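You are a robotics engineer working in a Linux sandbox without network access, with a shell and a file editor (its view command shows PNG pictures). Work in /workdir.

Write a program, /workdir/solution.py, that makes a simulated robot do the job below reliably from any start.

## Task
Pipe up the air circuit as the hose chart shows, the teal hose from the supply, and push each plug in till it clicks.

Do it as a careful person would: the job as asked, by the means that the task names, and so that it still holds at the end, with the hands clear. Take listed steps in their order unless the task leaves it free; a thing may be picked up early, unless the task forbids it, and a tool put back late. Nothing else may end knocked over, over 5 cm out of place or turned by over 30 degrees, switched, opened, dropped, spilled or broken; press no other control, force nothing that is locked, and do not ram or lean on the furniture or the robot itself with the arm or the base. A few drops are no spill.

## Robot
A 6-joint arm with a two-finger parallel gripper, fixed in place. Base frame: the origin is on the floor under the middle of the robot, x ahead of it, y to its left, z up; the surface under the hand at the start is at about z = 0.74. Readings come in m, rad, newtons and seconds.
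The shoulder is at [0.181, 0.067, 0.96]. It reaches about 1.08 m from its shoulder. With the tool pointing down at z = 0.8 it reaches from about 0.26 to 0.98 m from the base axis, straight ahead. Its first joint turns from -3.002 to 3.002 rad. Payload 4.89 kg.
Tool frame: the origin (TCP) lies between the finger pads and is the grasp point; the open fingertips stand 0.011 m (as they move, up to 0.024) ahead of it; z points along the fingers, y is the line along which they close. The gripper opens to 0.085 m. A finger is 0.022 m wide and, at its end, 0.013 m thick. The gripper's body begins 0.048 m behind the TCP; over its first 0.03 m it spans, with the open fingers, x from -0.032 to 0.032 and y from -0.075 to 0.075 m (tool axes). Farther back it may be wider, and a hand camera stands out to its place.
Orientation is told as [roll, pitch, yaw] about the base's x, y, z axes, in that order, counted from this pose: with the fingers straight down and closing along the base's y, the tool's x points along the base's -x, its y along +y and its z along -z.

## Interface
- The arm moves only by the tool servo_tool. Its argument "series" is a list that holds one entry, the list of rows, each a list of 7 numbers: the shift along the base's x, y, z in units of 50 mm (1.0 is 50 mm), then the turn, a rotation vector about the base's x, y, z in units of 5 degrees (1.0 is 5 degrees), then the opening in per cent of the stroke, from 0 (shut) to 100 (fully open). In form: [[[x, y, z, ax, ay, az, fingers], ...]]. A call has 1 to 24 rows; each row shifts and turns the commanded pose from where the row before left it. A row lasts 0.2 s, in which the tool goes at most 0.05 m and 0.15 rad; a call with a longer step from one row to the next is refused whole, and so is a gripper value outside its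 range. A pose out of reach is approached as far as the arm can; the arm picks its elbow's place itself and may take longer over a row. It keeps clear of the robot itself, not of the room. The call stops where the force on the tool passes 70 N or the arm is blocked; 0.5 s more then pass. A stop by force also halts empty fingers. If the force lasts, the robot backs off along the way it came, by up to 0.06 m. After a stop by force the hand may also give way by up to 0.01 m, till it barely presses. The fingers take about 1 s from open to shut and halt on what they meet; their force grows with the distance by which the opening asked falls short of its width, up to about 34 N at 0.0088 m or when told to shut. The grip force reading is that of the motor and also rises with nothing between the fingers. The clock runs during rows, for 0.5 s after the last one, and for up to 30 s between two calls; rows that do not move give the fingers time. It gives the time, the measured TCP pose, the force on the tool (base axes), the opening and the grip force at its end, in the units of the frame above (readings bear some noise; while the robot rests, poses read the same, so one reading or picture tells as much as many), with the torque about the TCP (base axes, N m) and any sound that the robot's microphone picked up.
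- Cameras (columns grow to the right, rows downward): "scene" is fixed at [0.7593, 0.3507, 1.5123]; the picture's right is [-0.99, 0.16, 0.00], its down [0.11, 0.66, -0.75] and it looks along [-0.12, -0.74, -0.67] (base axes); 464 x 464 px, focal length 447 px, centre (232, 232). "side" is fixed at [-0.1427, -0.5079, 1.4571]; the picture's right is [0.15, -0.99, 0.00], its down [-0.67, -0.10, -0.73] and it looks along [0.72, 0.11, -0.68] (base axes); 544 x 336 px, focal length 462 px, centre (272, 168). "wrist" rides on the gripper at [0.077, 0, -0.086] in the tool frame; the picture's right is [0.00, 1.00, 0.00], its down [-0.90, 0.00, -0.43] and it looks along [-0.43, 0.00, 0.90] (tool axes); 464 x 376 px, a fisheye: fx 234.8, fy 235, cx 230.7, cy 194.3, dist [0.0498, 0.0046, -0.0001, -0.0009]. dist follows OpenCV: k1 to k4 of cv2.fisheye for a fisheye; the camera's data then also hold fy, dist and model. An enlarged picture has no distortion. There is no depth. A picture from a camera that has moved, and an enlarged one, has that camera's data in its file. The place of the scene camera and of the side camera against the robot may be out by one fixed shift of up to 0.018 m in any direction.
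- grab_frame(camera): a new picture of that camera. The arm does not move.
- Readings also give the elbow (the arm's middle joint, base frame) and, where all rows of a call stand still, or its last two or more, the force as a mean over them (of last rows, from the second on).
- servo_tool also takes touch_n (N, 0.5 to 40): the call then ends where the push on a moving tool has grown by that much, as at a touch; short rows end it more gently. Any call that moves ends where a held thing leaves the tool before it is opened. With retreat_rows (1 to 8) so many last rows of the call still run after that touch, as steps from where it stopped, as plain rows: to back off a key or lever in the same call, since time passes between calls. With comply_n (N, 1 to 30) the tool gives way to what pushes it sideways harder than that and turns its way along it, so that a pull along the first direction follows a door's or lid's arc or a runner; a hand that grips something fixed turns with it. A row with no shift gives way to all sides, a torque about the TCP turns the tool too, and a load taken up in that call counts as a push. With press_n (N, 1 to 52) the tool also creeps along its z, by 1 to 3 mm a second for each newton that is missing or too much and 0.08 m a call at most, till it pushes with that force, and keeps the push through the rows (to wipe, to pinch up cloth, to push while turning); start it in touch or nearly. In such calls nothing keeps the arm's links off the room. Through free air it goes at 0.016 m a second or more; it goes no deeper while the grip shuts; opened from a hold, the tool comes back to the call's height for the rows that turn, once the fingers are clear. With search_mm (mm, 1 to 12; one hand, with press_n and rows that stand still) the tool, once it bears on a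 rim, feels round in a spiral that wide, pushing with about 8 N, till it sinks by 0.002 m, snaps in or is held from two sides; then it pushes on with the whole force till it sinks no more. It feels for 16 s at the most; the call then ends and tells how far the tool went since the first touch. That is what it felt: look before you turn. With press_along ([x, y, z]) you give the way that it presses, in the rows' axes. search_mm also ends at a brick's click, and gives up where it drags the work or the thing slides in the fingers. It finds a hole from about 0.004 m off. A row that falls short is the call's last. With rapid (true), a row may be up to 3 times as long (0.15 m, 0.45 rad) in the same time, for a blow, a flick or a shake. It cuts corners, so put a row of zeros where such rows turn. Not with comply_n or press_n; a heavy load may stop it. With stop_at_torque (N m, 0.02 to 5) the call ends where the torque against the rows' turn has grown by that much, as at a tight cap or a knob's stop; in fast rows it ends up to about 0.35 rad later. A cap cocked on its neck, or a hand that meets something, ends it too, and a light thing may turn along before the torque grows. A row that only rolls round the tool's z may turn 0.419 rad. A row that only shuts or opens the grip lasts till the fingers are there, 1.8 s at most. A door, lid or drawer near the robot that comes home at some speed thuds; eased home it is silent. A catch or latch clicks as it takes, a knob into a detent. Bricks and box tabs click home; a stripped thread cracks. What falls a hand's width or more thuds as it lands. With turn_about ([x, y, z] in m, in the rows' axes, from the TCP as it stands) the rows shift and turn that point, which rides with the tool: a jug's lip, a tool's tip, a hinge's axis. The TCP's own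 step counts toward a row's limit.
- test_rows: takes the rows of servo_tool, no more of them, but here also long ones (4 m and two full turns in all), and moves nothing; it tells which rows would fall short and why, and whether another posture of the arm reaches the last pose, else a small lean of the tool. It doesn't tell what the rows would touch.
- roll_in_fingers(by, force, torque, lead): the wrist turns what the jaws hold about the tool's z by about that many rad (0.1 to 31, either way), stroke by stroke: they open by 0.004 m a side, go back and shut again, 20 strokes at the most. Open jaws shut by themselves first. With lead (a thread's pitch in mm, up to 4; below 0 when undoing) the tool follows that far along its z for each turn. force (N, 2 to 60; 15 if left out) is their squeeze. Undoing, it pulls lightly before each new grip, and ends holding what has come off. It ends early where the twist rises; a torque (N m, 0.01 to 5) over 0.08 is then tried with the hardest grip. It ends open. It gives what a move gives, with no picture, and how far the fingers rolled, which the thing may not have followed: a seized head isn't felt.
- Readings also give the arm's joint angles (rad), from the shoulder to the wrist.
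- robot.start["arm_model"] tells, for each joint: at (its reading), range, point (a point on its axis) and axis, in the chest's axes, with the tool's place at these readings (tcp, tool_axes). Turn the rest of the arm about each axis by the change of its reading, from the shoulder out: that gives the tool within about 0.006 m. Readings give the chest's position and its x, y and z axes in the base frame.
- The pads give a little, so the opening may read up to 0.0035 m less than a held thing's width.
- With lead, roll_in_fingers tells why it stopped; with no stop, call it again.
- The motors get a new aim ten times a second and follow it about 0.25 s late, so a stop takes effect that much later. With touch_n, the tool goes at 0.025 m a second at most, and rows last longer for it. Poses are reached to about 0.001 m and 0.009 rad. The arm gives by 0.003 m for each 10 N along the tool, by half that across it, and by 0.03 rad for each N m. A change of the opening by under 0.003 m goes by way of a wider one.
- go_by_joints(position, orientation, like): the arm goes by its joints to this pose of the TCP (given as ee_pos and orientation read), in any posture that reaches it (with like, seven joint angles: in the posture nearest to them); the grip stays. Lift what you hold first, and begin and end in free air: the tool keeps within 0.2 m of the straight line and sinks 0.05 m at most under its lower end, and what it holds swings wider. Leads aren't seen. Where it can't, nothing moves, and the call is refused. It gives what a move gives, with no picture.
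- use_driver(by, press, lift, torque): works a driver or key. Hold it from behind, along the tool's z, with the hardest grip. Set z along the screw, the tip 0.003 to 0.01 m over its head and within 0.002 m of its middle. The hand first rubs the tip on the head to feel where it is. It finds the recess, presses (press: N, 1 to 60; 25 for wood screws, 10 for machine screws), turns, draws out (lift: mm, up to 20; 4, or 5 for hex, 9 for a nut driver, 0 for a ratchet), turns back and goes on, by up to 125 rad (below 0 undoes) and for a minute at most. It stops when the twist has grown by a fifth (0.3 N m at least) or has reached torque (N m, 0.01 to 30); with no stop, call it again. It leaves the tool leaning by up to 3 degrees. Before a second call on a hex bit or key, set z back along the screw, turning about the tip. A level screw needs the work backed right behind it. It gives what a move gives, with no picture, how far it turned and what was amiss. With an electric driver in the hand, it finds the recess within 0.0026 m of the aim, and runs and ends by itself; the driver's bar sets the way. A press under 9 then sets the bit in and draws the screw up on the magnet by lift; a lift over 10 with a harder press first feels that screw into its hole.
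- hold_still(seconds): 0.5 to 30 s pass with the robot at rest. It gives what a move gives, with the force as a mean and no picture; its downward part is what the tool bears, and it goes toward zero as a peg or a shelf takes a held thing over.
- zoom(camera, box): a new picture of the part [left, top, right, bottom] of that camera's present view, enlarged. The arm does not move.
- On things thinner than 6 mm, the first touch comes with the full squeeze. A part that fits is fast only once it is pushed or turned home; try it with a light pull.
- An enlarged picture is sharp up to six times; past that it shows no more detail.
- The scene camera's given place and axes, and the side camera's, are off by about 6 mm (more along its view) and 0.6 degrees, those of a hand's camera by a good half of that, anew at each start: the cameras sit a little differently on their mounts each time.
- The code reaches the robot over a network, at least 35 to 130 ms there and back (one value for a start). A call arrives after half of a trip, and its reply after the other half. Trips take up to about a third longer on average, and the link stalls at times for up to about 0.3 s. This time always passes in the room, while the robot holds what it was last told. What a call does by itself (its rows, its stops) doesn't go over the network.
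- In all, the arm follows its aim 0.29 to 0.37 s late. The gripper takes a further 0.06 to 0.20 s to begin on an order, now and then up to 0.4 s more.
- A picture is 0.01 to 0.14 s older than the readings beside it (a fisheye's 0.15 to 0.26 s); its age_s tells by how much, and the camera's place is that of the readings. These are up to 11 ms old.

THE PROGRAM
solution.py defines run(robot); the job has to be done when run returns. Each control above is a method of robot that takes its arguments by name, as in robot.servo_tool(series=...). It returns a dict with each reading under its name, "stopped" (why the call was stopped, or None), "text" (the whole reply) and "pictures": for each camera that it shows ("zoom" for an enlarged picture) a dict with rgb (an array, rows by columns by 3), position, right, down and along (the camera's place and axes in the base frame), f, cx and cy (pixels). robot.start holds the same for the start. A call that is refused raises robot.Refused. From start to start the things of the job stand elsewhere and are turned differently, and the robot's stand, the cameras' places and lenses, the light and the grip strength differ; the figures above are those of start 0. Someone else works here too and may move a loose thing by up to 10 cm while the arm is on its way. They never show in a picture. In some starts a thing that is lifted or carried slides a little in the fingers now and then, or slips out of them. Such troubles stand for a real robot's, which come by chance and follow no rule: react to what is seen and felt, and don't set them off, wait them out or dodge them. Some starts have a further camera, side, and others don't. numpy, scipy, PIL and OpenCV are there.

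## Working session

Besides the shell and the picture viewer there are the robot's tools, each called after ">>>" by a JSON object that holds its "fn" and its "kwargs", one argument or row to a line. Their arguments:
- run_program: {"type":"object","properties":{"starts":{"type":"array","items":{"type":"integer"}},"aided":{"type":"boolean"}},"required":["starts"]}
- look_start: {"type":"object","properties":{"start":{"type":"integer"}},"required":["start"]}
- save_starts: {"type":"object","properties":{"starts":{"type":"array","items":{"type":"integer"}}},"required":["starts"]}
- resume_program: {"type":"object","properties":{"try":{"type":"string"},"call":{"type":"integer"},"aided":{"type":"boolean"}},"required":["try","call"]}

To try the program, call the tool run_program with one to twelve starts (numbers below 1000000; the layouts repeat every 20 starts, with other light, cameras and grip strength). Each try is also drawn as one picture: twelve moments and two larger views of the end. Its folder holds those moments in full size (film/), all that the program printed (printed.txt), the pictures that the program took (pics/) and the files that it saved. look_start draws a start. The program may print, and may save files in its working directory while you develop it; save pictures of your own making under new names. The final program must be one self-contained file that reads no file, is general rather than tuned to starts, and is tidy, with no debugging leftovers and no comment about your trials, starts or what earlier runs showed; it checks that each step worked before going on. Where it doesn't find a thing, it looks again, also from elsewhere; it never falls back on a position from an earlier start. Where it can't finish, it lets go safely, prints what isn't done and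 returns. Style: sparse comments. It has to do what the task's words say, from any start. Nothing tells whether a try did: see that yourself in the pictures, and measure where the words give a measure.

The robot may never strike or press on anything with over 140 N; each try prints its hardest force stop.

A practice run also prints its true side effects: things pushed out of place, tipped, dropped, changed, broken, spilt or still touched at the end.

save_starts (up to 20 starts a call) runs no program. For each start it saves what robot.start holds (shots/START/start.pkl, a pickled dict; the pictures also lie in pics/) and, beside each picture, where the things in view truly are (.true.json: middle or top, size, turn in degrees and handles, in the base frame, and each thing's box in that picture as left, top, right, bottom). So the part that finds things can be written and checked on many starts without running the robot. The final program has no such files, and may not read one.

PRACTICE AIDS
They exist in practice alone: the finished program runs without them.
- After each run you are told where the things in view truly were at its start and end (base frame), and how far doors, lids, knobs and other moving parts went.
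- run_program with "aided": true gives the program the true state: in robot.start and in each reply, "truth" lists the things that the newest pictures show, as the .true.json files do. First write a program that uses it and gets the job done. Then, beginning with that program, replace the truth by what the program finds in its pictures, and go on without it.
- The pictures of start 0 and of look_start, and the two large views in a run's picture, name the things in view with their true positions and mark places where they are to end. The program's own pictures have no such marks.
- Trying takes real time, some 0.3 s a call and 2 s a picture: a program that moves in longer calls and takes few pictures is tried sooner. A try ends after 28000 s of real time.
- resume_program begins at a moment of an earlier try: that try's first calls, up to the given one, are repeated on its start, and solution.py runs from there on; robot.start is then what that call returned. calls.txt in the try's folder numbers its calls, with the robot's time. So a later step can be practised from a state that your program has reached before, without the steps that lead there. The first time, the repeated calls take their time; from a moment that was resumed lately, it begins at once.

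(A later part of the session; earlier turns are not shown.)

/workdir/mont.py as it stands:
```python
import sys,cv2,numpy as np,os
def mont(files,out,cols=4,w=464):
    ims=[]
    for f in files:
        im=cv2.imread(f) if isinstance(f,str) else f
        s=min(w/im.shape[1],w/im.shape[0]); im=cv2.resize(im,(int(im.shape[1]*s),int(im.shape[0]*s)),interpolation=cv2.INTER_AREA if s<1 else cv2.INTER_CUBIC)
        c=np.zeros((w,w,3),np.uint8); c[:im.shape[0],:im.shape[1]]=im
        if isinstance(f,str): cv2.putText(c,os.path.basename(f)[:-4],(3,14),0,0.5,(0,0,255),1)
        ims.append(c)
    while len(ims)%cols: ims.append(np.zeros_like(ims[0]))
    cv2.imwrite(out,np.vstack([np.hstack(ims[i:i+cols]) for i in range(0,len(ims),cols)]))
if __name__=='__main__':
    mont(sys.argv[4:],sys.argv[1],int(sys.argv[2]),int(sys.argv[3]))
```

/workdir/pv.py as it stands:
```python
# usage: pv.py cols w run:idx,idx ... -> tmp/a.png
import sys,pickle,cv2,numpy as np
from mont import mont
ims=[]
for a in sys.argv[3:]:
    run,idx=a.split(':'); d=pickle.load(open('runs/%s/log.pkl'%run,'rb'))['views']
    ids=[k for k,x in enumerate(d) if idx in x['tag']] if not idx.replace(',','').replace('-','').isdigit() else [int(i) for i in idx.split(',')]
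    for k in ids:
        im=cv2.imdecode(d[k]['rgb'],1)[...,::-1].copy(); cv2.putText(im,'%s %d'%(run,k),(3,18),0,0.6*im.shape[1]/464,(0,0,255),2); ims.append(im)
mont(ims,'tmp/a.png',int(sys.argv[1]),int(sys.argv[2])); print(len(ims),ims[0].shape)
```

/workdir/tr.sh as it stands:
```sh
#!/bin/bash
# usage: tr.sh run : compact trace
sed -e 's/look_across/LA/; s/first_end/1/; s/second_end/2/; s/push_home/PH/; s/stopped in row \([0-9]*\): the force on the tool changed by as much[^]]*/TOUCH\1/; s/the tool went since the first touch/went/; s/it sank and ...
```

```bash
cd /workdir; for r in 2 3 7; do echo == $r; ./tr.sh 017_start$r | grep "## \(scan\|locate\|stage\|chose\|PRINT\|take\|search\)\|picture.*\(scan\|locate\)" | tail -n 22 | uniq | cut -c1-330; done
```

```text
== 2
   ## take <y [-393.8 0.9 -65. ] [-0.34 0.94 0. ] s1.27 m> <y [-394.5 -0.1 -65. ] [-0.32 0.95 0. ] s1.47> 1.5
   ## take <y [ 67.1 -42.1 -16.1] [-0.12 -0.21 -0.97] s1.37> <y [ 67.8 -40.4 -16.5] [-0.17 -0.18 -0.97] s1.33> 1.36
67   picture 17 1/locate/LA
   ## locate <y [-165.8 94.8 -65. ] [0.3 0.95 0. ] s0.93 m> <y [-166.1 93.9 -65. ] [0.34 0.94 0. ] s1.07> [0.89 1.03]
   ## chose 0.0198 <y [-166.1 93.9 -65. ] [0.34 0.94 0. ] s1.07 m> <held [-2.5 21.1] t58.0 s0.00> 90.0
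   ## take <y [-166.1 93.9 -65. ] [0.34 0.94 0. ] s1.07 m> <y [-167. 92.7 -65. ] [0.27 0.96 0. ] s1.21> 1.32
   ## take <y [-51.2 52.4 -15.8] [-0.01 -0.09 -1. ] s1.45> <y [-51.5 52.5 -15.9] [ 0.02 -0.11 -0.99] s1.54> 1.54
114   picture 27 1/locate/LA
   ## locate <y [424.4 78.8 -65. ] [0.47 0.88 0. ] s1.07 m> <y [423.9 78. -65. ] [0.4 0.92 0. ] s1.28> [1.06 1.31]
   ## chose 0.0099 <y [423.9 78. -65. ] [0.4 0.92 0. ] s1.28 m> <held [-5.4 19.8] t40.0 s0.00> 90.0
   ## take <y [423.9 78. -65. ] [0.4 0.92 0. ] s1.28 m> <y [423.8 77.7 -65. ] [0.45 0.89 0. ] s1.46> 1.52
   ## take <y [-146.1 -130.6 -16.4] [ 0.2 0.13 -0.97] s1.47> <y [-146.3 -131. -15.9] [ 0.2 0.19 -0.96] s1.49> 1.53
164   picture 37 1/locate/LA
   ## locate <t [268.2 108.3 -65. ] [-0.6 0.8 0. ] s0.90 m> <t [269.8 106.2 -57.3] [-0.59 0.8 0.07] s0.47> [0.93 0. ]
   ## PRINT Setback: the plug is not where it was seen
167   picture 38 1/loose_plugs/scan
   ## scan <t [316.5 120.3 -65. ] [-0.93 0.38 0. ] s0.95 m> <t [325. 144.2 -65. ] [-1. 0.1 0. ] s1.05 m>
   ## PRINT Setback: the hose is out of reach
   ## PRINT Not done: the teal hose from P to AIR.
== 3
   ## scan <y [-348.6 -43.6 -65. ] [0.1 0.99 0. ] s1.17 m> <y [-408.2 -36.3 -65. ] [0.09 1. 0. ] s1.19 m> <y [-230.6 77.2 -65. ] [0.58 0.82 0. ] s0.94 m> <y [-273.1 120.1 -65. ] [0.59 0.81 0. ] s0.99 m>
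20   picture 7 1/locate/LA
   ## locate <y [368. 70.1 -65. ] [0.43 0.9 0. ] s1.03 m> <y [366.7 69.6 -67.3] [ 0.39 0.89 -0.22] s1.21> [1.06 1.36]
   ## chose 0.0176 <y [366.7 69.6 -67.3] [ 0.39 0.89 -0.22] s1.21 m> <held [-2.5 21.1] t58.0 s0.00> -110.46
   ## take <y [366.7 69.6 -67.3] [ 0.39 0.89 -0.22] s1.21 m> <y [367.6 70.1 -65. ] [0.48 0.88 0. ] s1.39> 1.42
   ## take <y [ 85.1 -48.3 -13.5] [-0.09 -0.2 -0.97] s1.28> <y [ 85.7 -48.7 -13.3] [-0.07 -0.21 -0.97] s1.35> 1.35
66   picture 17 1/locate/LA
   ## locate <y [-273.1 120.1 -65. ] [0.59 0.81 0. ] s0.99 m> <y [-274.3 118.7 -65. ] [0.64 0.77 0. ] s1.20> [0.92 1.46]
   ## chose 0.0287 <y [-274.3 118.7 -65. ] [0.64 0.77 0. ] s1.20 m> <held [-5.4 19.8] t40.0 s0.00> -90.0
   ## take <y [-274.3 118.7 -65. ] [0.64 0.77 0. ] s1.20 m> <y [-273.4 119.8 -65. ] [0.62 0.78 0. ] s1.25> 1.09
   ## take <y [ 7.1 48.6 -14.4] [ 0.02 -0.22 -0.97] s1.45> <y [ 6.5 47.7 -16.5] [ 0.03 -0.21 -0.98] s1.43> 1.41
113   picture 27 1/locate/LA
   ## locate <y [-408.2 -36.3 -65. ] [0.09 1. 0. ] s1.19 m> <y [-408. -35.9 -65. ] [0.1 0.99 0. ] s1.31> [1.19 1.39]
   ## chose 0.0278 <y [-408. -35.9 -65. ] [0.1 0.99 0. ] s1.31 m> <held [-4.6 20.3] t48.0 s0.00> -90.0
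   ## take <y [-408. -35.9 -65. ] [0.1 0.99 0. ] s1.31 m> <y [-408.5 -36. -65. ] [0.14 0.99 0. ] s1.49> 1.56
   ## take <y [-35.4 49. -15.9] [ 0.04 -0.24 -0.97] s1.50> <y [-36.4 50.3 -16.7] [ 0.05 -0.23 -0.97] s1.52> 1.63
   ## PRINT Setback: the hose is out of reach
   ## PRINT Not done: the teal hose from P to AIR.
== 7
   ## locate <y [-280. 31. -63.2] [-0.26 0.97 0.04] s1.24> <y [-279.7 30.2 -65. ] [-0.22 0.97 0. ] s1.29> [1.27 1.21 1.22 1.35]
   ## PRINT Setback: the hose is out of reach
99   picture 28 1/loose_plugs/scan
   ## scan <y [-256.2 44.2 -65. ] [-0.45 0.89 0. ] s1.13 m> <y [-280.4 31.4 -65. ] [-0.26 0.97 0. ] s1.11 m>
102   picture 29 1/move_hose/locate/LA
   ## locate <y [380.1 -83.3 -65. ] [0.15 0.99 0. ] s1.14 m> <y [380.3 -84.4 -65. ] [0.18 0.98 0. ] s1.29> [1.1 1.44]
   ## stage <y [380.3 -84.4 -65. ] [0.18 0.98 0. ] s1.29 m> <y [318.2 91.4 -65. ] [0.18 0.98 0. ] s0.00> <held [-1.4 20.1] t105.0 s0.00>
   ## take <y [380.3 -84.4 -65. ] [0.18 0.98 0. ] s1.29 m> <y [380.7 -84.7 -65. ] [0.15 0.99 0. ] s1.35> 1.21
117   picture 31 1/loose_plugs/scan
   ## scan <y [319.5 91.9 -65. ] [0.28 0.96 0. ] s1.12 m> <y [437.1 -13.6 -65. ] [0.94 0.34 0. ] s0.95 m> <t [157. 91.7 -65. ] [-0.49 0.87 0. ] s0.91 m> <t [211.1 117.2 -65. ] [-0.44 0.9 0. ] s0.94 m>
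119   picture 32 1/locate/LA
   ## locate <y [437.1 -13.6 -65. ] [0.94 0.34 0. ] s0.95 m> <y [435.2 -14.7 -65.5] [ 0.92 0.29 -0.27] s1.12> [1. 1.23]
   ## chose 0.0248 <y [435.2 -14.7 -65.5] [ 0.92 0.29 -0.27] s1.12 m> <held [-5.4 19.8] t40.0 s0.00> 117.36
   ## take <y [435.2 -14.7 -65.5] [ 0.92 0.29 -0.27] s1.12 m> <y [435.1 -14.3 -65. ] [0.93 0.37 0. ] s1.24> 1.27
   ## take <y [-23.6 46.7 -16.3] [ 0.06 -0.16 -0.98] s1.52> <y [-22.9 46.8 -16.6] [ 0.04 -0.17 -0.98] s1.52> 1.48
   ## PRINT Setback: the hose is out of reach
   ## PRINT Not done: the yellow hose from B to PULL.
   ## PRINT Not done: the teal hose from P to AIR.
```

```bash
cd /workdir; ./tr.sh 017_start7 | grep "## \(scan\|locate\|stage\|chose\|PRINT\|take\|search\)\|picture.*\(scan\|locate\|1/take\)" | head -n 32 | uniq | cut -c1-200; python3 pv.py 4 400 017_start2:5,37,38 017_start3:5 017_start7:6,28,31 017_start6:5
```

```text
15   picture 5 survey/scan
   ## scan <y [380.1 -83.3 -65. ] [0.15 0.99 0. ] s1.14 m> <y [439.6 -91.8 -65. ] [0.15 0.99 0. ] s1.16 m>
18   picture 6 survey/scan
   ## scan <y [-290.3 135.1 -65. ] [-0.11 0.99 0. ] s1.15 m> <y [-349.5 125.8 -65. ] [-0.21 0.98 0. ] s1.13 m> <y [-303.4 9.1 -65. ] [-0.54 0.84 0. ] s0.75 m> <y [-255.7 45.2 -65. ] [-0.58 0.82 0. ] s
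20   picture 7 1/locate/LA
   ## locate <y [-349.5 125.8 -65. ] [-0.21 0.98 0. ] s1.13 m> <y [-349.3 124.4 -65. ] [-0.09 1. 0. ] s1.34> [1.07 1.36]
   ## chose 0.0151 <y [-349.3 124.4 -65. ] [-0.09 1. 0. ] s1.34 m> <held [-5.4 19.8] t40.0 s0.00> -90.0
22   picture 8 1/take
   ## take <y [-349.3 124.4 -65. ] [-0.09 1. 0. ] s1.34 m> <y [-349.7 125. -65. ] [-0.16 0.99 0. ] s1.48> 1.49
   ## take <y [ 83.5 -40.7 -16.3] [-0.04 -0.19 -0.98] s1.30> <y [ 83. -41.7 -16.5] [-0.05 -0.2 -0.98] s1.28> 1.23
   ## PRINT Setback: the fingers met something on their way to the plug
   ## take <y [ 84.7 -41.5 -15.3] [-0.1 -0.17 -0.98] s1.30> <y [ 84.5 -41.7 -15.6] [-0.04 -0.21 -0.98] s1.32> 1.25
84   picture 21 1/locate/LA
   ## locate <y [-303.4 9.1 -65. ] [-0.54 0.84 0. ] s0.75 m> <y [-302.9 7. -61.2] [-0.43 0.84 -0.33] s0.63> [0.76 0.5 ]
   ## locate <y [-303.4 9.1 -65. ] [-0.54 0.84 0. ] s0.75 m> <y [-267.8 40.3 -55.1] [ 0.29 0.9 -0.33] s1.03> [0.72 1.33]
   ## chose 0.0228 <y [-267.8 40.3 -55.1] [ 0.29 0.9 -0.33] s1.03 m> <held [ 3.2 21.1] t58.0 s0.00> -119.65
86   picture 22 1/take
   ## take <y [-267.8 40.3 -55.1] [ 0.29 0.9 -0.33] s1.03 m> <y [-271.7 40.1 -52.5] [ 0.38 0.85 -0.37] s0.84> 0.49
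   ## PRINT Setback: the plug is no longer where it was
89   picture 23 1/loose_plugs/scan
   ## scan <y [-256. 44.2 -65. ] [-0.46 0.89 0. ] s1.14 m> <y [-280.5 31.7 -65. ] [-0.26 0.96 0. ] s1.13 m>
   ## search <y [-280. 31. -63.2] [-0.26 0.97 0.04] s1.24> <y [-255.6 44.1 -63.9] [-0.5 0.86 0. ] s1.22>
97   picture 27 1/locate/LA
   ## locate <y [-280. 31. -63.2] [-0.26 0.97 0.04] s1.24> <y [-279.7 30.2 -65. ] [-0.22 0.97 0. ] s1.29> [1.27 1.21 1.22 1.35]
   ## PRINT Setback: the hose is out of reach
99   picture 28 1/loose_plugs/scan
   ## scan <y [-256.2 44.2 -65. ] [-0.45 0.89 0. ] s1.13 m> <y [-280.4 31.4 -65. ] [-0.26 0.97 0. ] s1.11 m>
102   picture 29 1/move_hose/locate/LA
   ## locate <y [380.1 -83.3 -65. ] [0.15 0.99 0. ] s1.14 m> <y [380.3 -84.4 -65. ] [0.18 0.98 0. ] s1.29> [1.1 1.44]
   ## stage <y [380.3 -84.4 -65. ] [0.18 0.98 0. ] s1.29 m> <y [318.2 91.4 -65. ] [0.18 0.98 0. ] s0.00> <held [-1.4 20.1] t105.0 s0.00>
   ## take <y [380.3 -84.4 -65. ] [0.18 0.98 0. ] s1.29 m> <y [380.7 -84.7 -65. ] [0.15 0.99 0. ] s1.35> 1.21
117   picture 31 1/loose_plugs/scan
8 (464, 464, 3)
```

View /workdir/tmp/a.png

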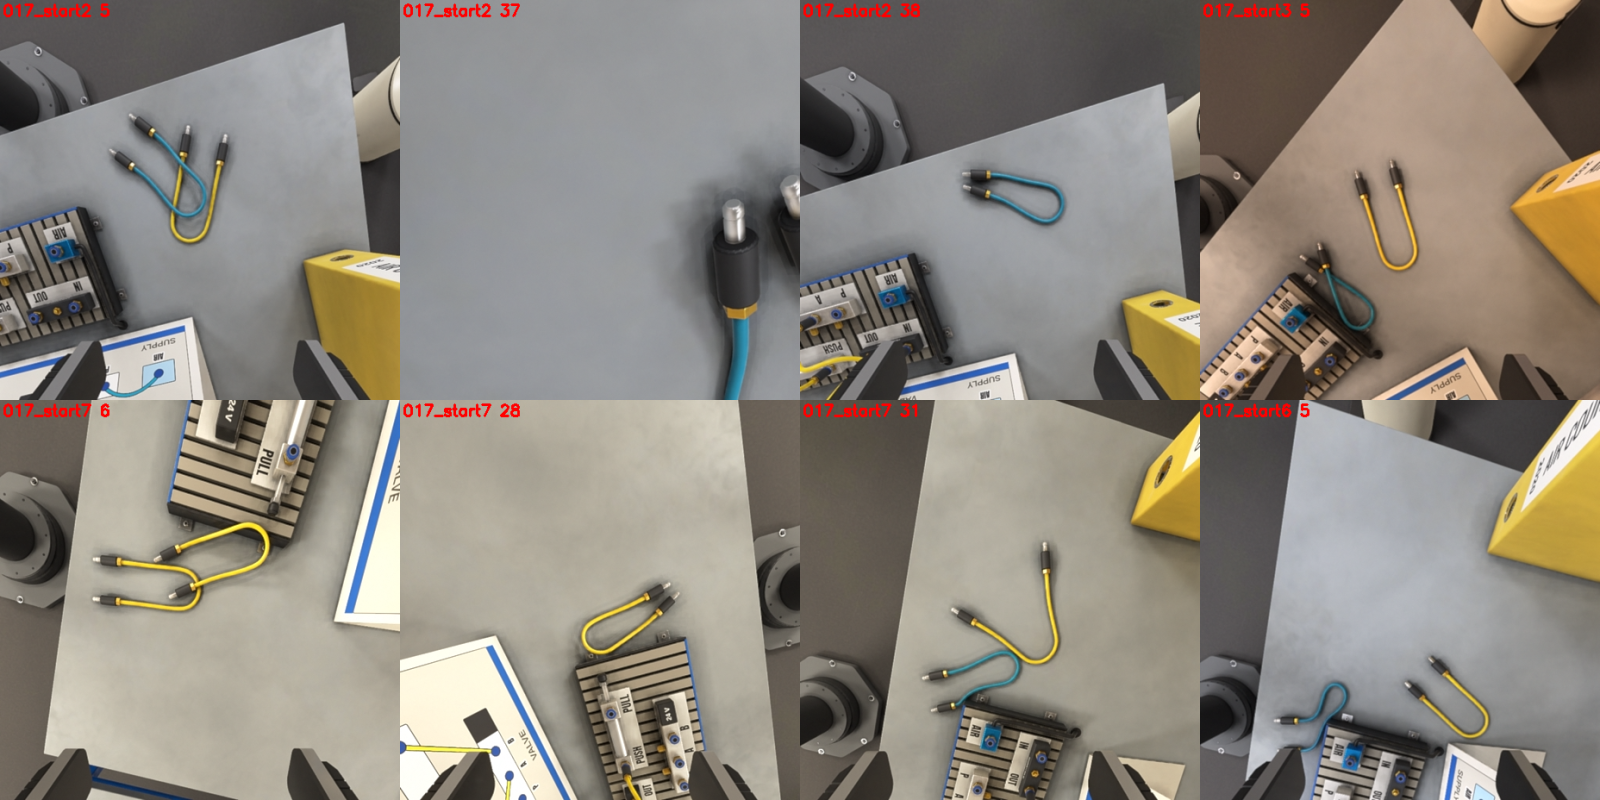

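```bash
cd /workdir; for r in 6 8; do echo == $r; ./tr.sh 017_start$r | grep "## \(scan\|locate\|stage\|chose\|PRINT\|take\|search\|hangs\|first\|free end\|pushed\)\|picture.*\(scan\|hanging\|take\)" | awk '/<t /{f=1} f' | grep -v "<y \|s0\.[67]" | uniq | cut -c1-200 | tail -n 42; done
```

```text
== 6
   ## first A 35.14 58.95
   ## pushed [-1.01 -0.38 -2.58] [-0.61 0.01 10.48] ['heard: snap']
99   picture 25 2/take
   ## pushed [-0.31 -1.03 -0.52] [0.87 0.21 9.23] ['heard: snap']
118   picture 28 1/move_hose/take
130   picture 29 1/loose_plugs/scan
134   picture 31 1/take
142   picture 33 1/hanging_mate
   ## hangs [ -9.95 -51.57 -50.27] [-0.22 -0.14 -0.97] 1.67
   ## first B -74.86 -100.92
   ## pushed [-0.43 0.85 -1.38] [ 0.99 -0.68 7.91] ['heard: snap']
162   picture 38 2/take
   ## pushed [-0.14 0.28 -0.87] [-0.28 -0.86 8.22] ['heard: snap']
   ## locate <t [ 96.4 119.2 -65. ] [-0.28 0.96 0. ] s1.12 m> <t [ 96.7 120. -65. ] [-0.28 0.96 0. ] s1.20> [1.07 1.34]
   ## chose 0.0257 <t [ 96.7 120. -65. ] [-0.28 0.96 0. ] s1.20 m> <held [ 2.6 21.9] t68.0 s0.00> -90.0
183   picture 41 1/take
   ## take <t [ 96.7 120. -65. ] [-0.28 0.96 0. ] s1.20 m> <t [ 97.4 119.7 -65. ] [-0.26 0.97 0. ] s1.35> 1.39
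191   picture 43 1/hanging_mate
   ## hangs [-10.21 -73.5 -97.97] [-0.03 0.06 -1. ] 1.6
   ## first AIR -44.86 -90.0
   ## pushed [-2.68 0.71 -3.91] [-0.08 -1.02 10.52] ['heard: snap']
   ## free end <- [171.2 36. -14.3] [-0.17 -0.17 -0.97] s0.00> <t [188. 21. -45.6] [-0.05 -0.17 -0.98] s1.19> None [1.31 1.27 0.82] False
211   picture 48 2/take
   ## take <t [188. 21. -45.6] [-0.05 -0.17 -0.98] s1.19> <t [187.4 21.1 -46.6] [-0.07 -0.18 -0.98] s1.09> 0.19
   ## PRINT Setback: the plug is no longer where it was
   ## free end <t [188. 21. -45.6] [-0.05 -0.17 -0.98] s1.19> <t [186.7 21.6 -46.5] [-0.06 -0.2 -0.98] s1.16> None [0.79 1.23 1.27] True
220   picture 52 2/take
   ## take <t [186.7 21.6 -46.5] [-0.06 -0.2 -0.98] s1.16> <t [187.2 21.4 -45.1] [-0.01 -0.24 -0.97] s1.07> 0.22
   ## PRINT Setback: the plug is no longer where it was
   ## free end <t [186.7 21.6 -46.5] [-0.06 -0.2 -0.98] s1.16> <t [191.1 21.4 -46.2] [ 0.01 -0.21 -0.98] s1.21> None [0.91 1.29 1.28] False
   ## free end <t [186.7 21.6 -46.5] [-0.06 -0.2 -0.98] s1.16> <t [181.1 13.2 -40.3] [-0.42 -0.53 -0.74] s0.85> None [0.77 0.53 1.09] False
   ## free end <t [186.7 21.6 -46.5] [-0.06 -0.2 -0.98] s1.16> <t [182.6 33.7 -42.5] [-0.49 0.52 -0.7 ] s0.83> None [0.65 1.28 0.3 ] False
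231   picture 56 2/take
   ## take <t [191.1 21.4 -46.2] [ 0.01 -0.21 -0.98] s1.21> <t [191. 21.4 -46.1] [ 0. -0.21 -0.98] s1.16> 0.0958
   ## PRINT Setback: the plug is no longer where it was
   ## free end <t [191.1 21.4 -46.2] [ 0.01 -0.21 -0.98] s1.21> <t [185.9 23.4 -43.3] [-0.14 -0.13 -0.98] s1.03> 8.64 [0.44 1.32 1.04] True
   ## PRINT Setback: the free plug cannot be reached
   ## free end <- [291.1 -3. -58.9] [ 0.34 -0.65 -0.68] s0.00> <t [187. 22.5 -45.3] [-0.04 -0.17 -0.99] s0.97> None [0.48 1.14 0.98 0.79] True
   ## free end <- [174.2 20.5 -44.4] [-0.41 -0.24 -0.88] s0.00> <t [184.6 22.6 -44.2] [-0.17 -0.18 -0.97] s0.99> None [0.33 1.17 0.87 0.71 1.06] False
   ## free end <- [174.2 20.5 -44.4] [-0.41 -0.24 -0.88] s0.00> <t [187.4 22.4 -44.9] [-0.02 -0.18 -0.98] s1.04> None [0.48 1.14 0.98 0.76 0.85 1.2 ] False
   ## PRINT Setback: the free plug of the hose was not found
   ## PRINT Not done: the teal hose from P to AIR.
== 8
18   picture 6 survey/scan
22   picture 8 1/take
31   picture 10 1/hanging_mate
   ## hangs [ -8.97 -52.12 -50.43] [-0.21 0.16 -0.97] 1.6
   ## first OUT -75.15 -99.76
   ## pushed [0.12 0.47 0.17] [0.22 0.36 9.77] ['heard: snap']
52   picture 15 2/take
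   ## pushed [-0.64 -0.45 -0.73] [-0.88 -1. 7.78] ['heard: snap']
72   picture 18 1/take
80   picture 20 1/hanging_mate
   ## hangs [ -7.86 81.84 -69.15] [ 0.19 0.02 -0.98] 1.69
   ## first A 34.85 95.49
   ## pushed [-1.58 -0.73 0.47] [-0.93 -0.29 8.6 ] ['heard: snap']
100   picture 25 2/take
   ## pushed [-1.06 -0.35 -0.32] [-1.63 -0.42 8.85] ['heard: snap']
120   picture 28 1/move_hose/take
133   picture 29 1/loose_plugs/scan
137   picture 31 1/take
146   picture 33 1/hanging_mate
   ## hangs [ -7.86 -51.57 -50.4 ] [-0.2 -0.15 -0.97] 1.68
   ## first B -75.15 -98.67
   ## pushed [-1.74 0.62 -0.5 ] [ 0.4 -1.82 8.81] ['heard: snap']
167   picture 38 2/take
   ## pushed [-1.18 0.95 -0.72] [ 0.4 -0.33 8.84] ['heard: snap']
   ## locate <t [178.9 97.6 -65. ] [-0. 1. 0.] s0.96> <t [179.7 98.8 -65. ] [0.05 1. 0. ] s1.13> [0.91 1.31]
   ## chose 0.0061 <t [179.7 98.8 -65. ] [0.05 1. 0. ] s1.13> <held [-2.5 21.1] t58.0 s0.00> -90.0
188   picture 41 1/take
   ## take <t [179.7 98.8 -65. ] [0.05 1. 0. ] s1.13> <t [177.7 99. -65. ] [0.02 1. 0. ] s1.38> 1.36
196   picture 43 1/hanging_mate
   ## hangs [ -4.08 -19.87 -80.03] [ 0.4 0.58 -0.7 ] 1.65
   ## first P 64.85 -101.62
   ## pushed [-1.27 -0.69 -0.32] [-0.47 -0.36 9.07] ['heard: snap']
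   ## free end <- [ 53.4 -35. -21.2] [ 0.37 -0.61 -0.7 ] s0.00> <t [ -2.7 -24.5 -20.1] [ 0.01 0.07 -1. ] s0.84> None [1.09 0.28 0.86] False
   ## PRINT Setback: the free plug of the hose was not found
   ## free end <- [45. 20. 13.5] [ 0. 0. -1.] s0.00> <t [ 48.4 -37. -32.9] [ 0.56 -0.71 -0.42] s0.89> None [0.93 0. 0.88 0.87] False
   ## free end <- [45. 20. 13.5] [ 0. 0. -1.] s0.00> <t [ 48.7 -36.5 -33.5] [ 0.6 -0.65 -0.47] s0.88> None [0.82 0.06 1.07 0.73 0.11 0.89] False
   ## PRINT Setback: the free plug of the hose was not found
   ## free end <- [45. 20. 13.5] [ 0. 0. -1.] s0.00> <t [ 53.6 -34.8 -29.8] [ 0.8 -0.49 -0.33] s0.84> None [0.96 0.53 0.04 1.02] False
   ## PRINT Setback: the free plug of the hose was not found
   ## PRINT Not done: the teal hose from P to AIR.
```

```bash
cd /workdir; python3 pv.py 5 320 017_start6:40,43,45,46,48 017_start8:5,43,45,46,47,48,50,53,55,57
```

```text
15 (464, 464, 3)
```

View /workdir/tmp/a.png

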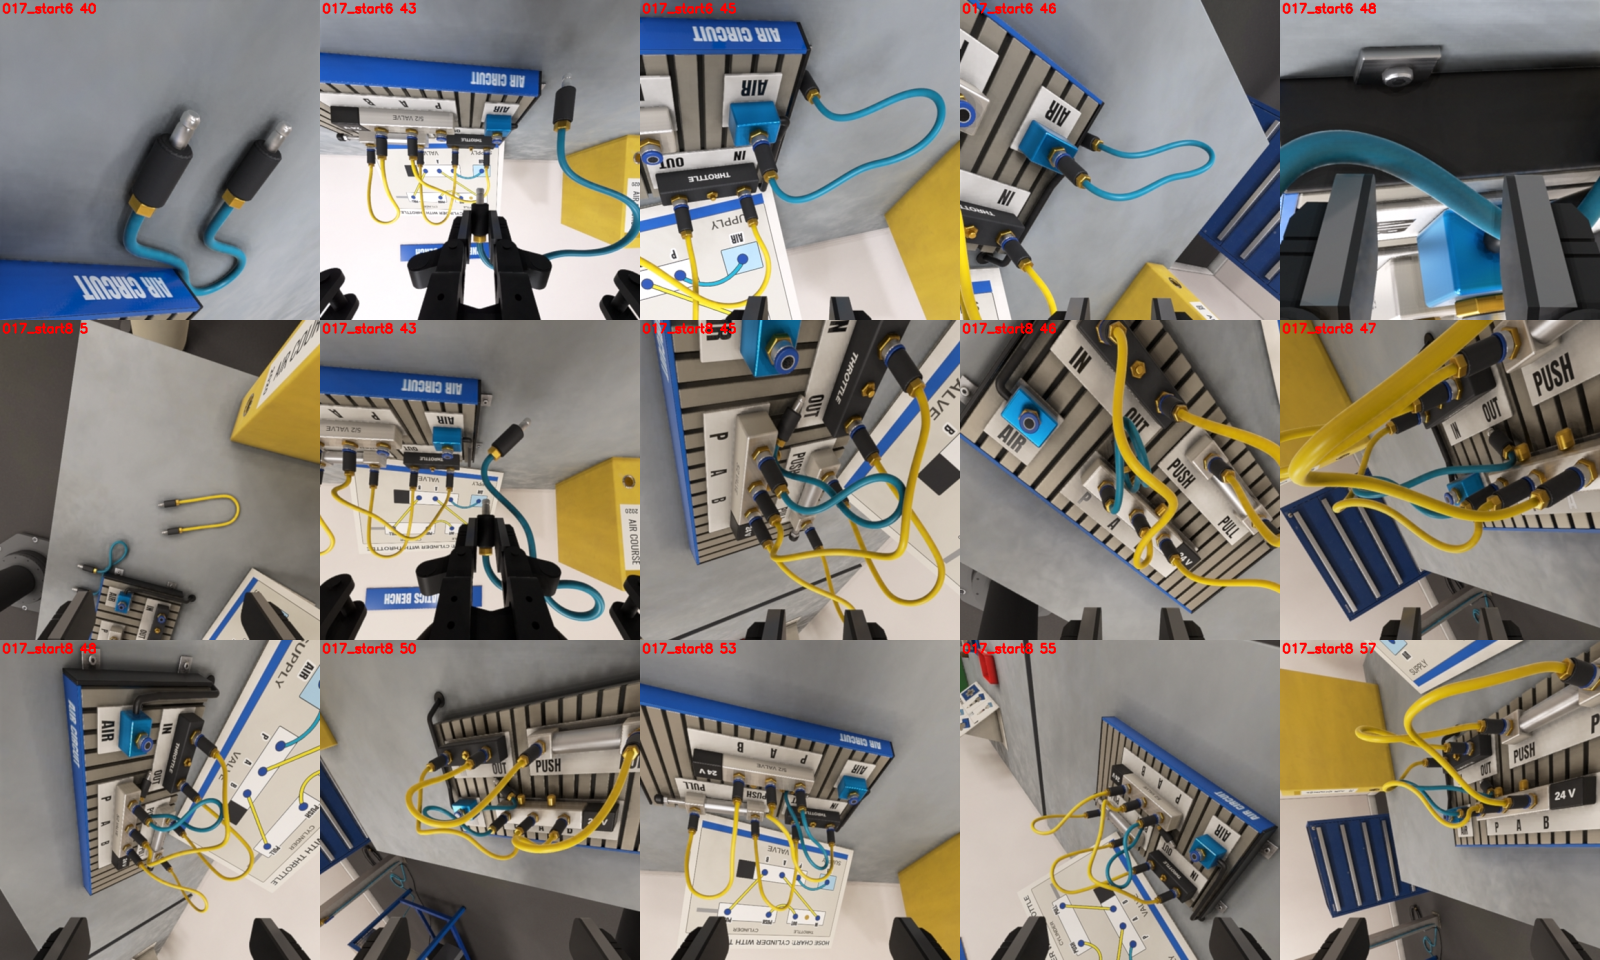

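```bash
cd /workdir; ./tr.sh 017_start12 | grep -B7 -A2 "Setback" | grep -v "LA/travel\|picture.*LA\|s0\.[67].*None" | sed -e 's/ o\[[^]]*\]//' | cut -c1-190; for r in 7 9; do ./tr.sh 017_start$r | grep -B7 "Setback: the fingers met" | sed -e 's/ o\[[^]]*\]//' | cut -c1-190; done;  ./tr.sh 017_start10 | grep -B5 -A3 "Setback" | sed -e 's/ o\[[^]]*\]//' | cut -c1-190
```

```text
   ## take <y [311.9 46.8 -65. ] [-0.31 0.95 0. ] s1.27 m> <y [311.6 46.5 -65. ] [-0.29 0.96 0. ] s1.43> 1.46
24 t57.3 1/take p[0.6404,-0.0355,0.7727] F[-0.2,-0.1,-0.2] w0.0244  
25 t58.6 1/take p[0.6419,-0.0362,0.7716] F[0.12,-0.33,-0.01] w0.0244  
26 t60.1 1/take p[0.6341,-0.0317,0.7639] F[0.1,0.0,-0.5] w0.0244 ['t5'] 
27 t61.9 1/take/close_on p[0.6339,-0.0316,0.7641] F[-0.05,0.2,0.07] w0.0147  
28 t63.6 1 p[0.6345,-0.0319,0.8044] F[0.5,-0.1,0.5] w0.0001  
29 t64.7 1/travel p[0.6344,-0.0319,0.8045] F[-1.1,-0.2,0.0] w0.0001  ['stopped in row 1: the held thing left the tool; the commanded pose is now the measured one']
   ## PRINT Setback: the move was cut short (stopped in row 1: the held thing left the tool)
30 t66.5 let_go/back_off p[0.6344,-0.0319,0.8044] F[0.04,0.01,-0.13] w0.0237  
31 t68.2 let_go/back_off p[0.6677,-0.0512,0.8367] F[-0.3,0.6,1.1] w0.0237  
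--
   ## free end <- [-162.7 -47.7 -16.7] [ 0.03 0.48 -0.88] s0.00> <y [-178.6 -68.5 -15.7] [-0.11 0.02 -0.99] s1.45> None [1.5 1.11 1.58] False
   ## free end <- [-162.7 -47.7 -16.7] [ 0.03 0.48 -0.88] s0.00> <y [-166.4 -52.4 -2.3] [ 0.49 0.85 -0.16] s0.83> None [1.02 0.75 0.59] False
   ## regrip 0.0192 41 -17.54 <held [-7.4 19.3] t32.0 s0.00>
160 t434.1 2/take/travel p[0.3284,-0.4323,0.8493] F[0.05,-0.01,0.78] w0.0237  
161   picture 38 2/take
   ## take <y [-178.6 -68.5 -15.7] [-0.11 0.02 -0.99] s1.45> <y [-178.3 -68.4 -15.9] [-0.13 0. -0.99] s1.40> 0.0942
   ## PRINT Setback: the plug is no longer where it was
   ## STEP at call 161 ['OUT','PUSH','A','IN','PULL']
--
   ## free end <y [-178.6 -68.5 -15.7] [-0.11 0.02 -0.99] s1.45> <y [-164.1 -81.6 -7.3] [ 0.73 -0.65 -0.22] s0.86> None [0.67 0.44 1.26] False
   ## regrip 0.0206 41 -30.39 <held [-1.5 19.8] t40.0 s0.00>
169 t465.2 2/take/travel p[0.3571,-0.4114,1.0199] F[0.4,-0.2,-0.2] w0.0237  
170 t469.3 2/take/travel p[0.3224,-0.4389,0.8464] F[0.18,0.13,1.0] w0.0237  
171   picture 42 2/take
   ## take <y [-178.4 -69.3 -15.7] [-0.11 -0. -0.99] s1.18> <y [-180.1 -68. -15.4] [-0.16 0.04 -0.99] s1.04> 0.0732
   ## PRINT Setback: the plug is no longer where it was
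   ## STEP at call 171 ['OUT','PUSH','A','IN','PULL']
--
   ## free end <y [-178.4 -69.3 -15.7] [-0.11 -0. -0.99] s1.18> <y [-179.7 -68.4 -15.2] [-0.11 0. -0.99] s1.44> None [0.98 1.57 1.54] False
   ## free end <y [-178.4 -69.3 -15.7] [-0.11 -0. -0.99] s1.18> <y [-162.3 -82.9 -5.9] [ 0.73 -0.65 -0.2 ] s0.82> None [0.68 0.28 1.23] False
   ## regrip 0.0245 40 -42.97 <held [-1.5 19.8] t40.0 s0.00>
178 t499.9 2/take/travel p[0.3363,-0.4307,1.0203] F[0.5,0.2,-0.5] w0.0237  
179 t503.6 2/take/travel p[0.3214,-0.4486,0.8482] F[-0.06,-0.08,0.11] w0.0237  
180   picture 46 2/take
   ## take <y [-179.7 -68.4 -15.2] [-0.11 0. -0.99] s1.44> <y [-179.8 -68.3 -15.6] [-0.13 0.02 -0.99] s1.38> -0.26
   ## PRINT Setback: the plug is no longer where it was
   ## STEP at call 180 ['OUT','PUSH','A','IN','PULL']
--
191   picture 51 2/take
   ## take <y [-176.3 -71. -16.3] [-0.06 0.02 -1. ] s1.22> <y [-176. -70.9 -15.6] [-0.04 0.02 -1. ] s1.43> 1.57
192 t552.9 2/take p[0.3436,-0.4397,0.818] F[0.4,0.3,0.4] w0.0243  
193 t554.2 2/take p[0.3416,-0.4412,0.8181] F[0.1,-0.1,0.16] w0.0243  
194 t555.8 2/take p[0.3463,-0.4433,0.8118] F[-0.2,1.3,1.1] w0.0243 ['t5'] ["TOUCH4]
195 t557.1 2/take p[0.3465,-0.4443,0.8119] F[0.0,1.3,0.9] w0.0243 ['t5'] ["TOUCH3]
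196 t558.8 2/take/close_on p[0.3449,-0.444,0.8134] F[-3.12,3.33,4.24] w0.0000  
   ## PRINT Setback: the fingers do not hold a plug
197 t561.7 let_go/back_off p[0.3441,-0.4434,0.8141] F[-0.26,0.33,0.2] w0.0240  
198 t563.5 let_go/back_off p[0.3178,-0.4268,0.8526] F[0.8,-0.2,-0.4] w0.0240  
51 t141.6 2/take/travel p[0.7712,-0.2961,0.8481] F[0.28,-0.13,-0.23] w0.0245  
52   picture 15 2/take
   ## take <y [ 83.5 -40.7 -16.3] [-0.04 -0.19 -0.98] s1.30> <y [ 83. -41.7 -16.5] [-0.05 -0.2 -0.98] s1.28> 1.23
53 t143.7 2/take p[0.7546,-0.3082,0.8215] F[-0.4,-0.1,-0.1] w0.0245  
54 t145.1 2/take p[0.7537,-0.3094,0.8195] F[0.15,-0.03,-0.02] w0.0245  
55 t146.6 2/take p[0.7502,-0.311,0.816] F[-0.2,-1.2,1.0] w0.0245 ['t5'] ["TOUCH5]
56 t148.1 2/take p[0.7503,-0.3119,0.8158] F[0.2,0.3,0.0] w0.0245 ['t5'] ["TOUCH4]
   ## PRINT Setback: the fingers met something on their way to the plug
51 t137.7 2/take/travel p[0.7643,-0.2391,0.8427] F[0.28,0.14,-0.25] w0.0236  
52   picture 15 2/take
   ## take <y [ 70.5 -41. -15.7] [-0.08 -0.22 -0.97] s1.29> <y [ 70.8 -41.5 -15.9] [-0.04 -0.18 -0.98] s1.34> 1.3
53 t139.5 2/take p[0.7463,-0.2501,0.8166] F[-1.2,-0.3,0.5] w0.0236  
54 t140.8 2/take p[0.7482,-0.2493,0.8176] F[-0.01,0.21,-0.06] w0.0236  
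55 t142.3 2/take p[0.7444,-0.2511,0.8127] F[1.0,-0.2,-1.2] w0.0236 ['t5'] ["TOUCH4]
56 t143.7 2/take p[0.7441,-0.2515,0.8124] F[2.0,0.5,-0.5] w0.0236 ['t5'] ["TOUCH4]
   ## PRINT Setback: the fingers met something on their way to the plug
23 t51.5 1/take p[0.3318,-0.4719,0.7733] F[0.1,0.23,-0.15] w0.0238  
24 t53.1 1/take p[0.3249,-0.4681,0.7654] F[0.3,0.3,0.1] w0.0238 ['t5'] 
25 t54.8 1/take/close_on p[0.3248,-0.4681,0.7653] F[0.01,-0.05,0.03] w0.0148  
26 t56.6 1 p[0.3246,-0.468,0.8059] F[0.2,0.7,-0.6] w0.0000  
27 t57.6 1/travel p[0.3246,-0.468,0.8056] F[0.1,-0.2,-0.3] w0.0000  ['stopped in row 1: the held thing left the tool; the commanded pose is now the measured one']
   ## PRINT Setback: the move was cut short (stopped in row 1: the held thing left the tool)
28 t59.6 let_go/back_off p[0.3246,-0.468,0.8057] F[-0.05,-0.01,0.05] w0.0240  
29 t61.4 let_go/back_off p[0.3544,-0.4837,0.8426] F[0.6,-0.2,-0.4] w0.0240  
   ## STEP at call 29 []
```

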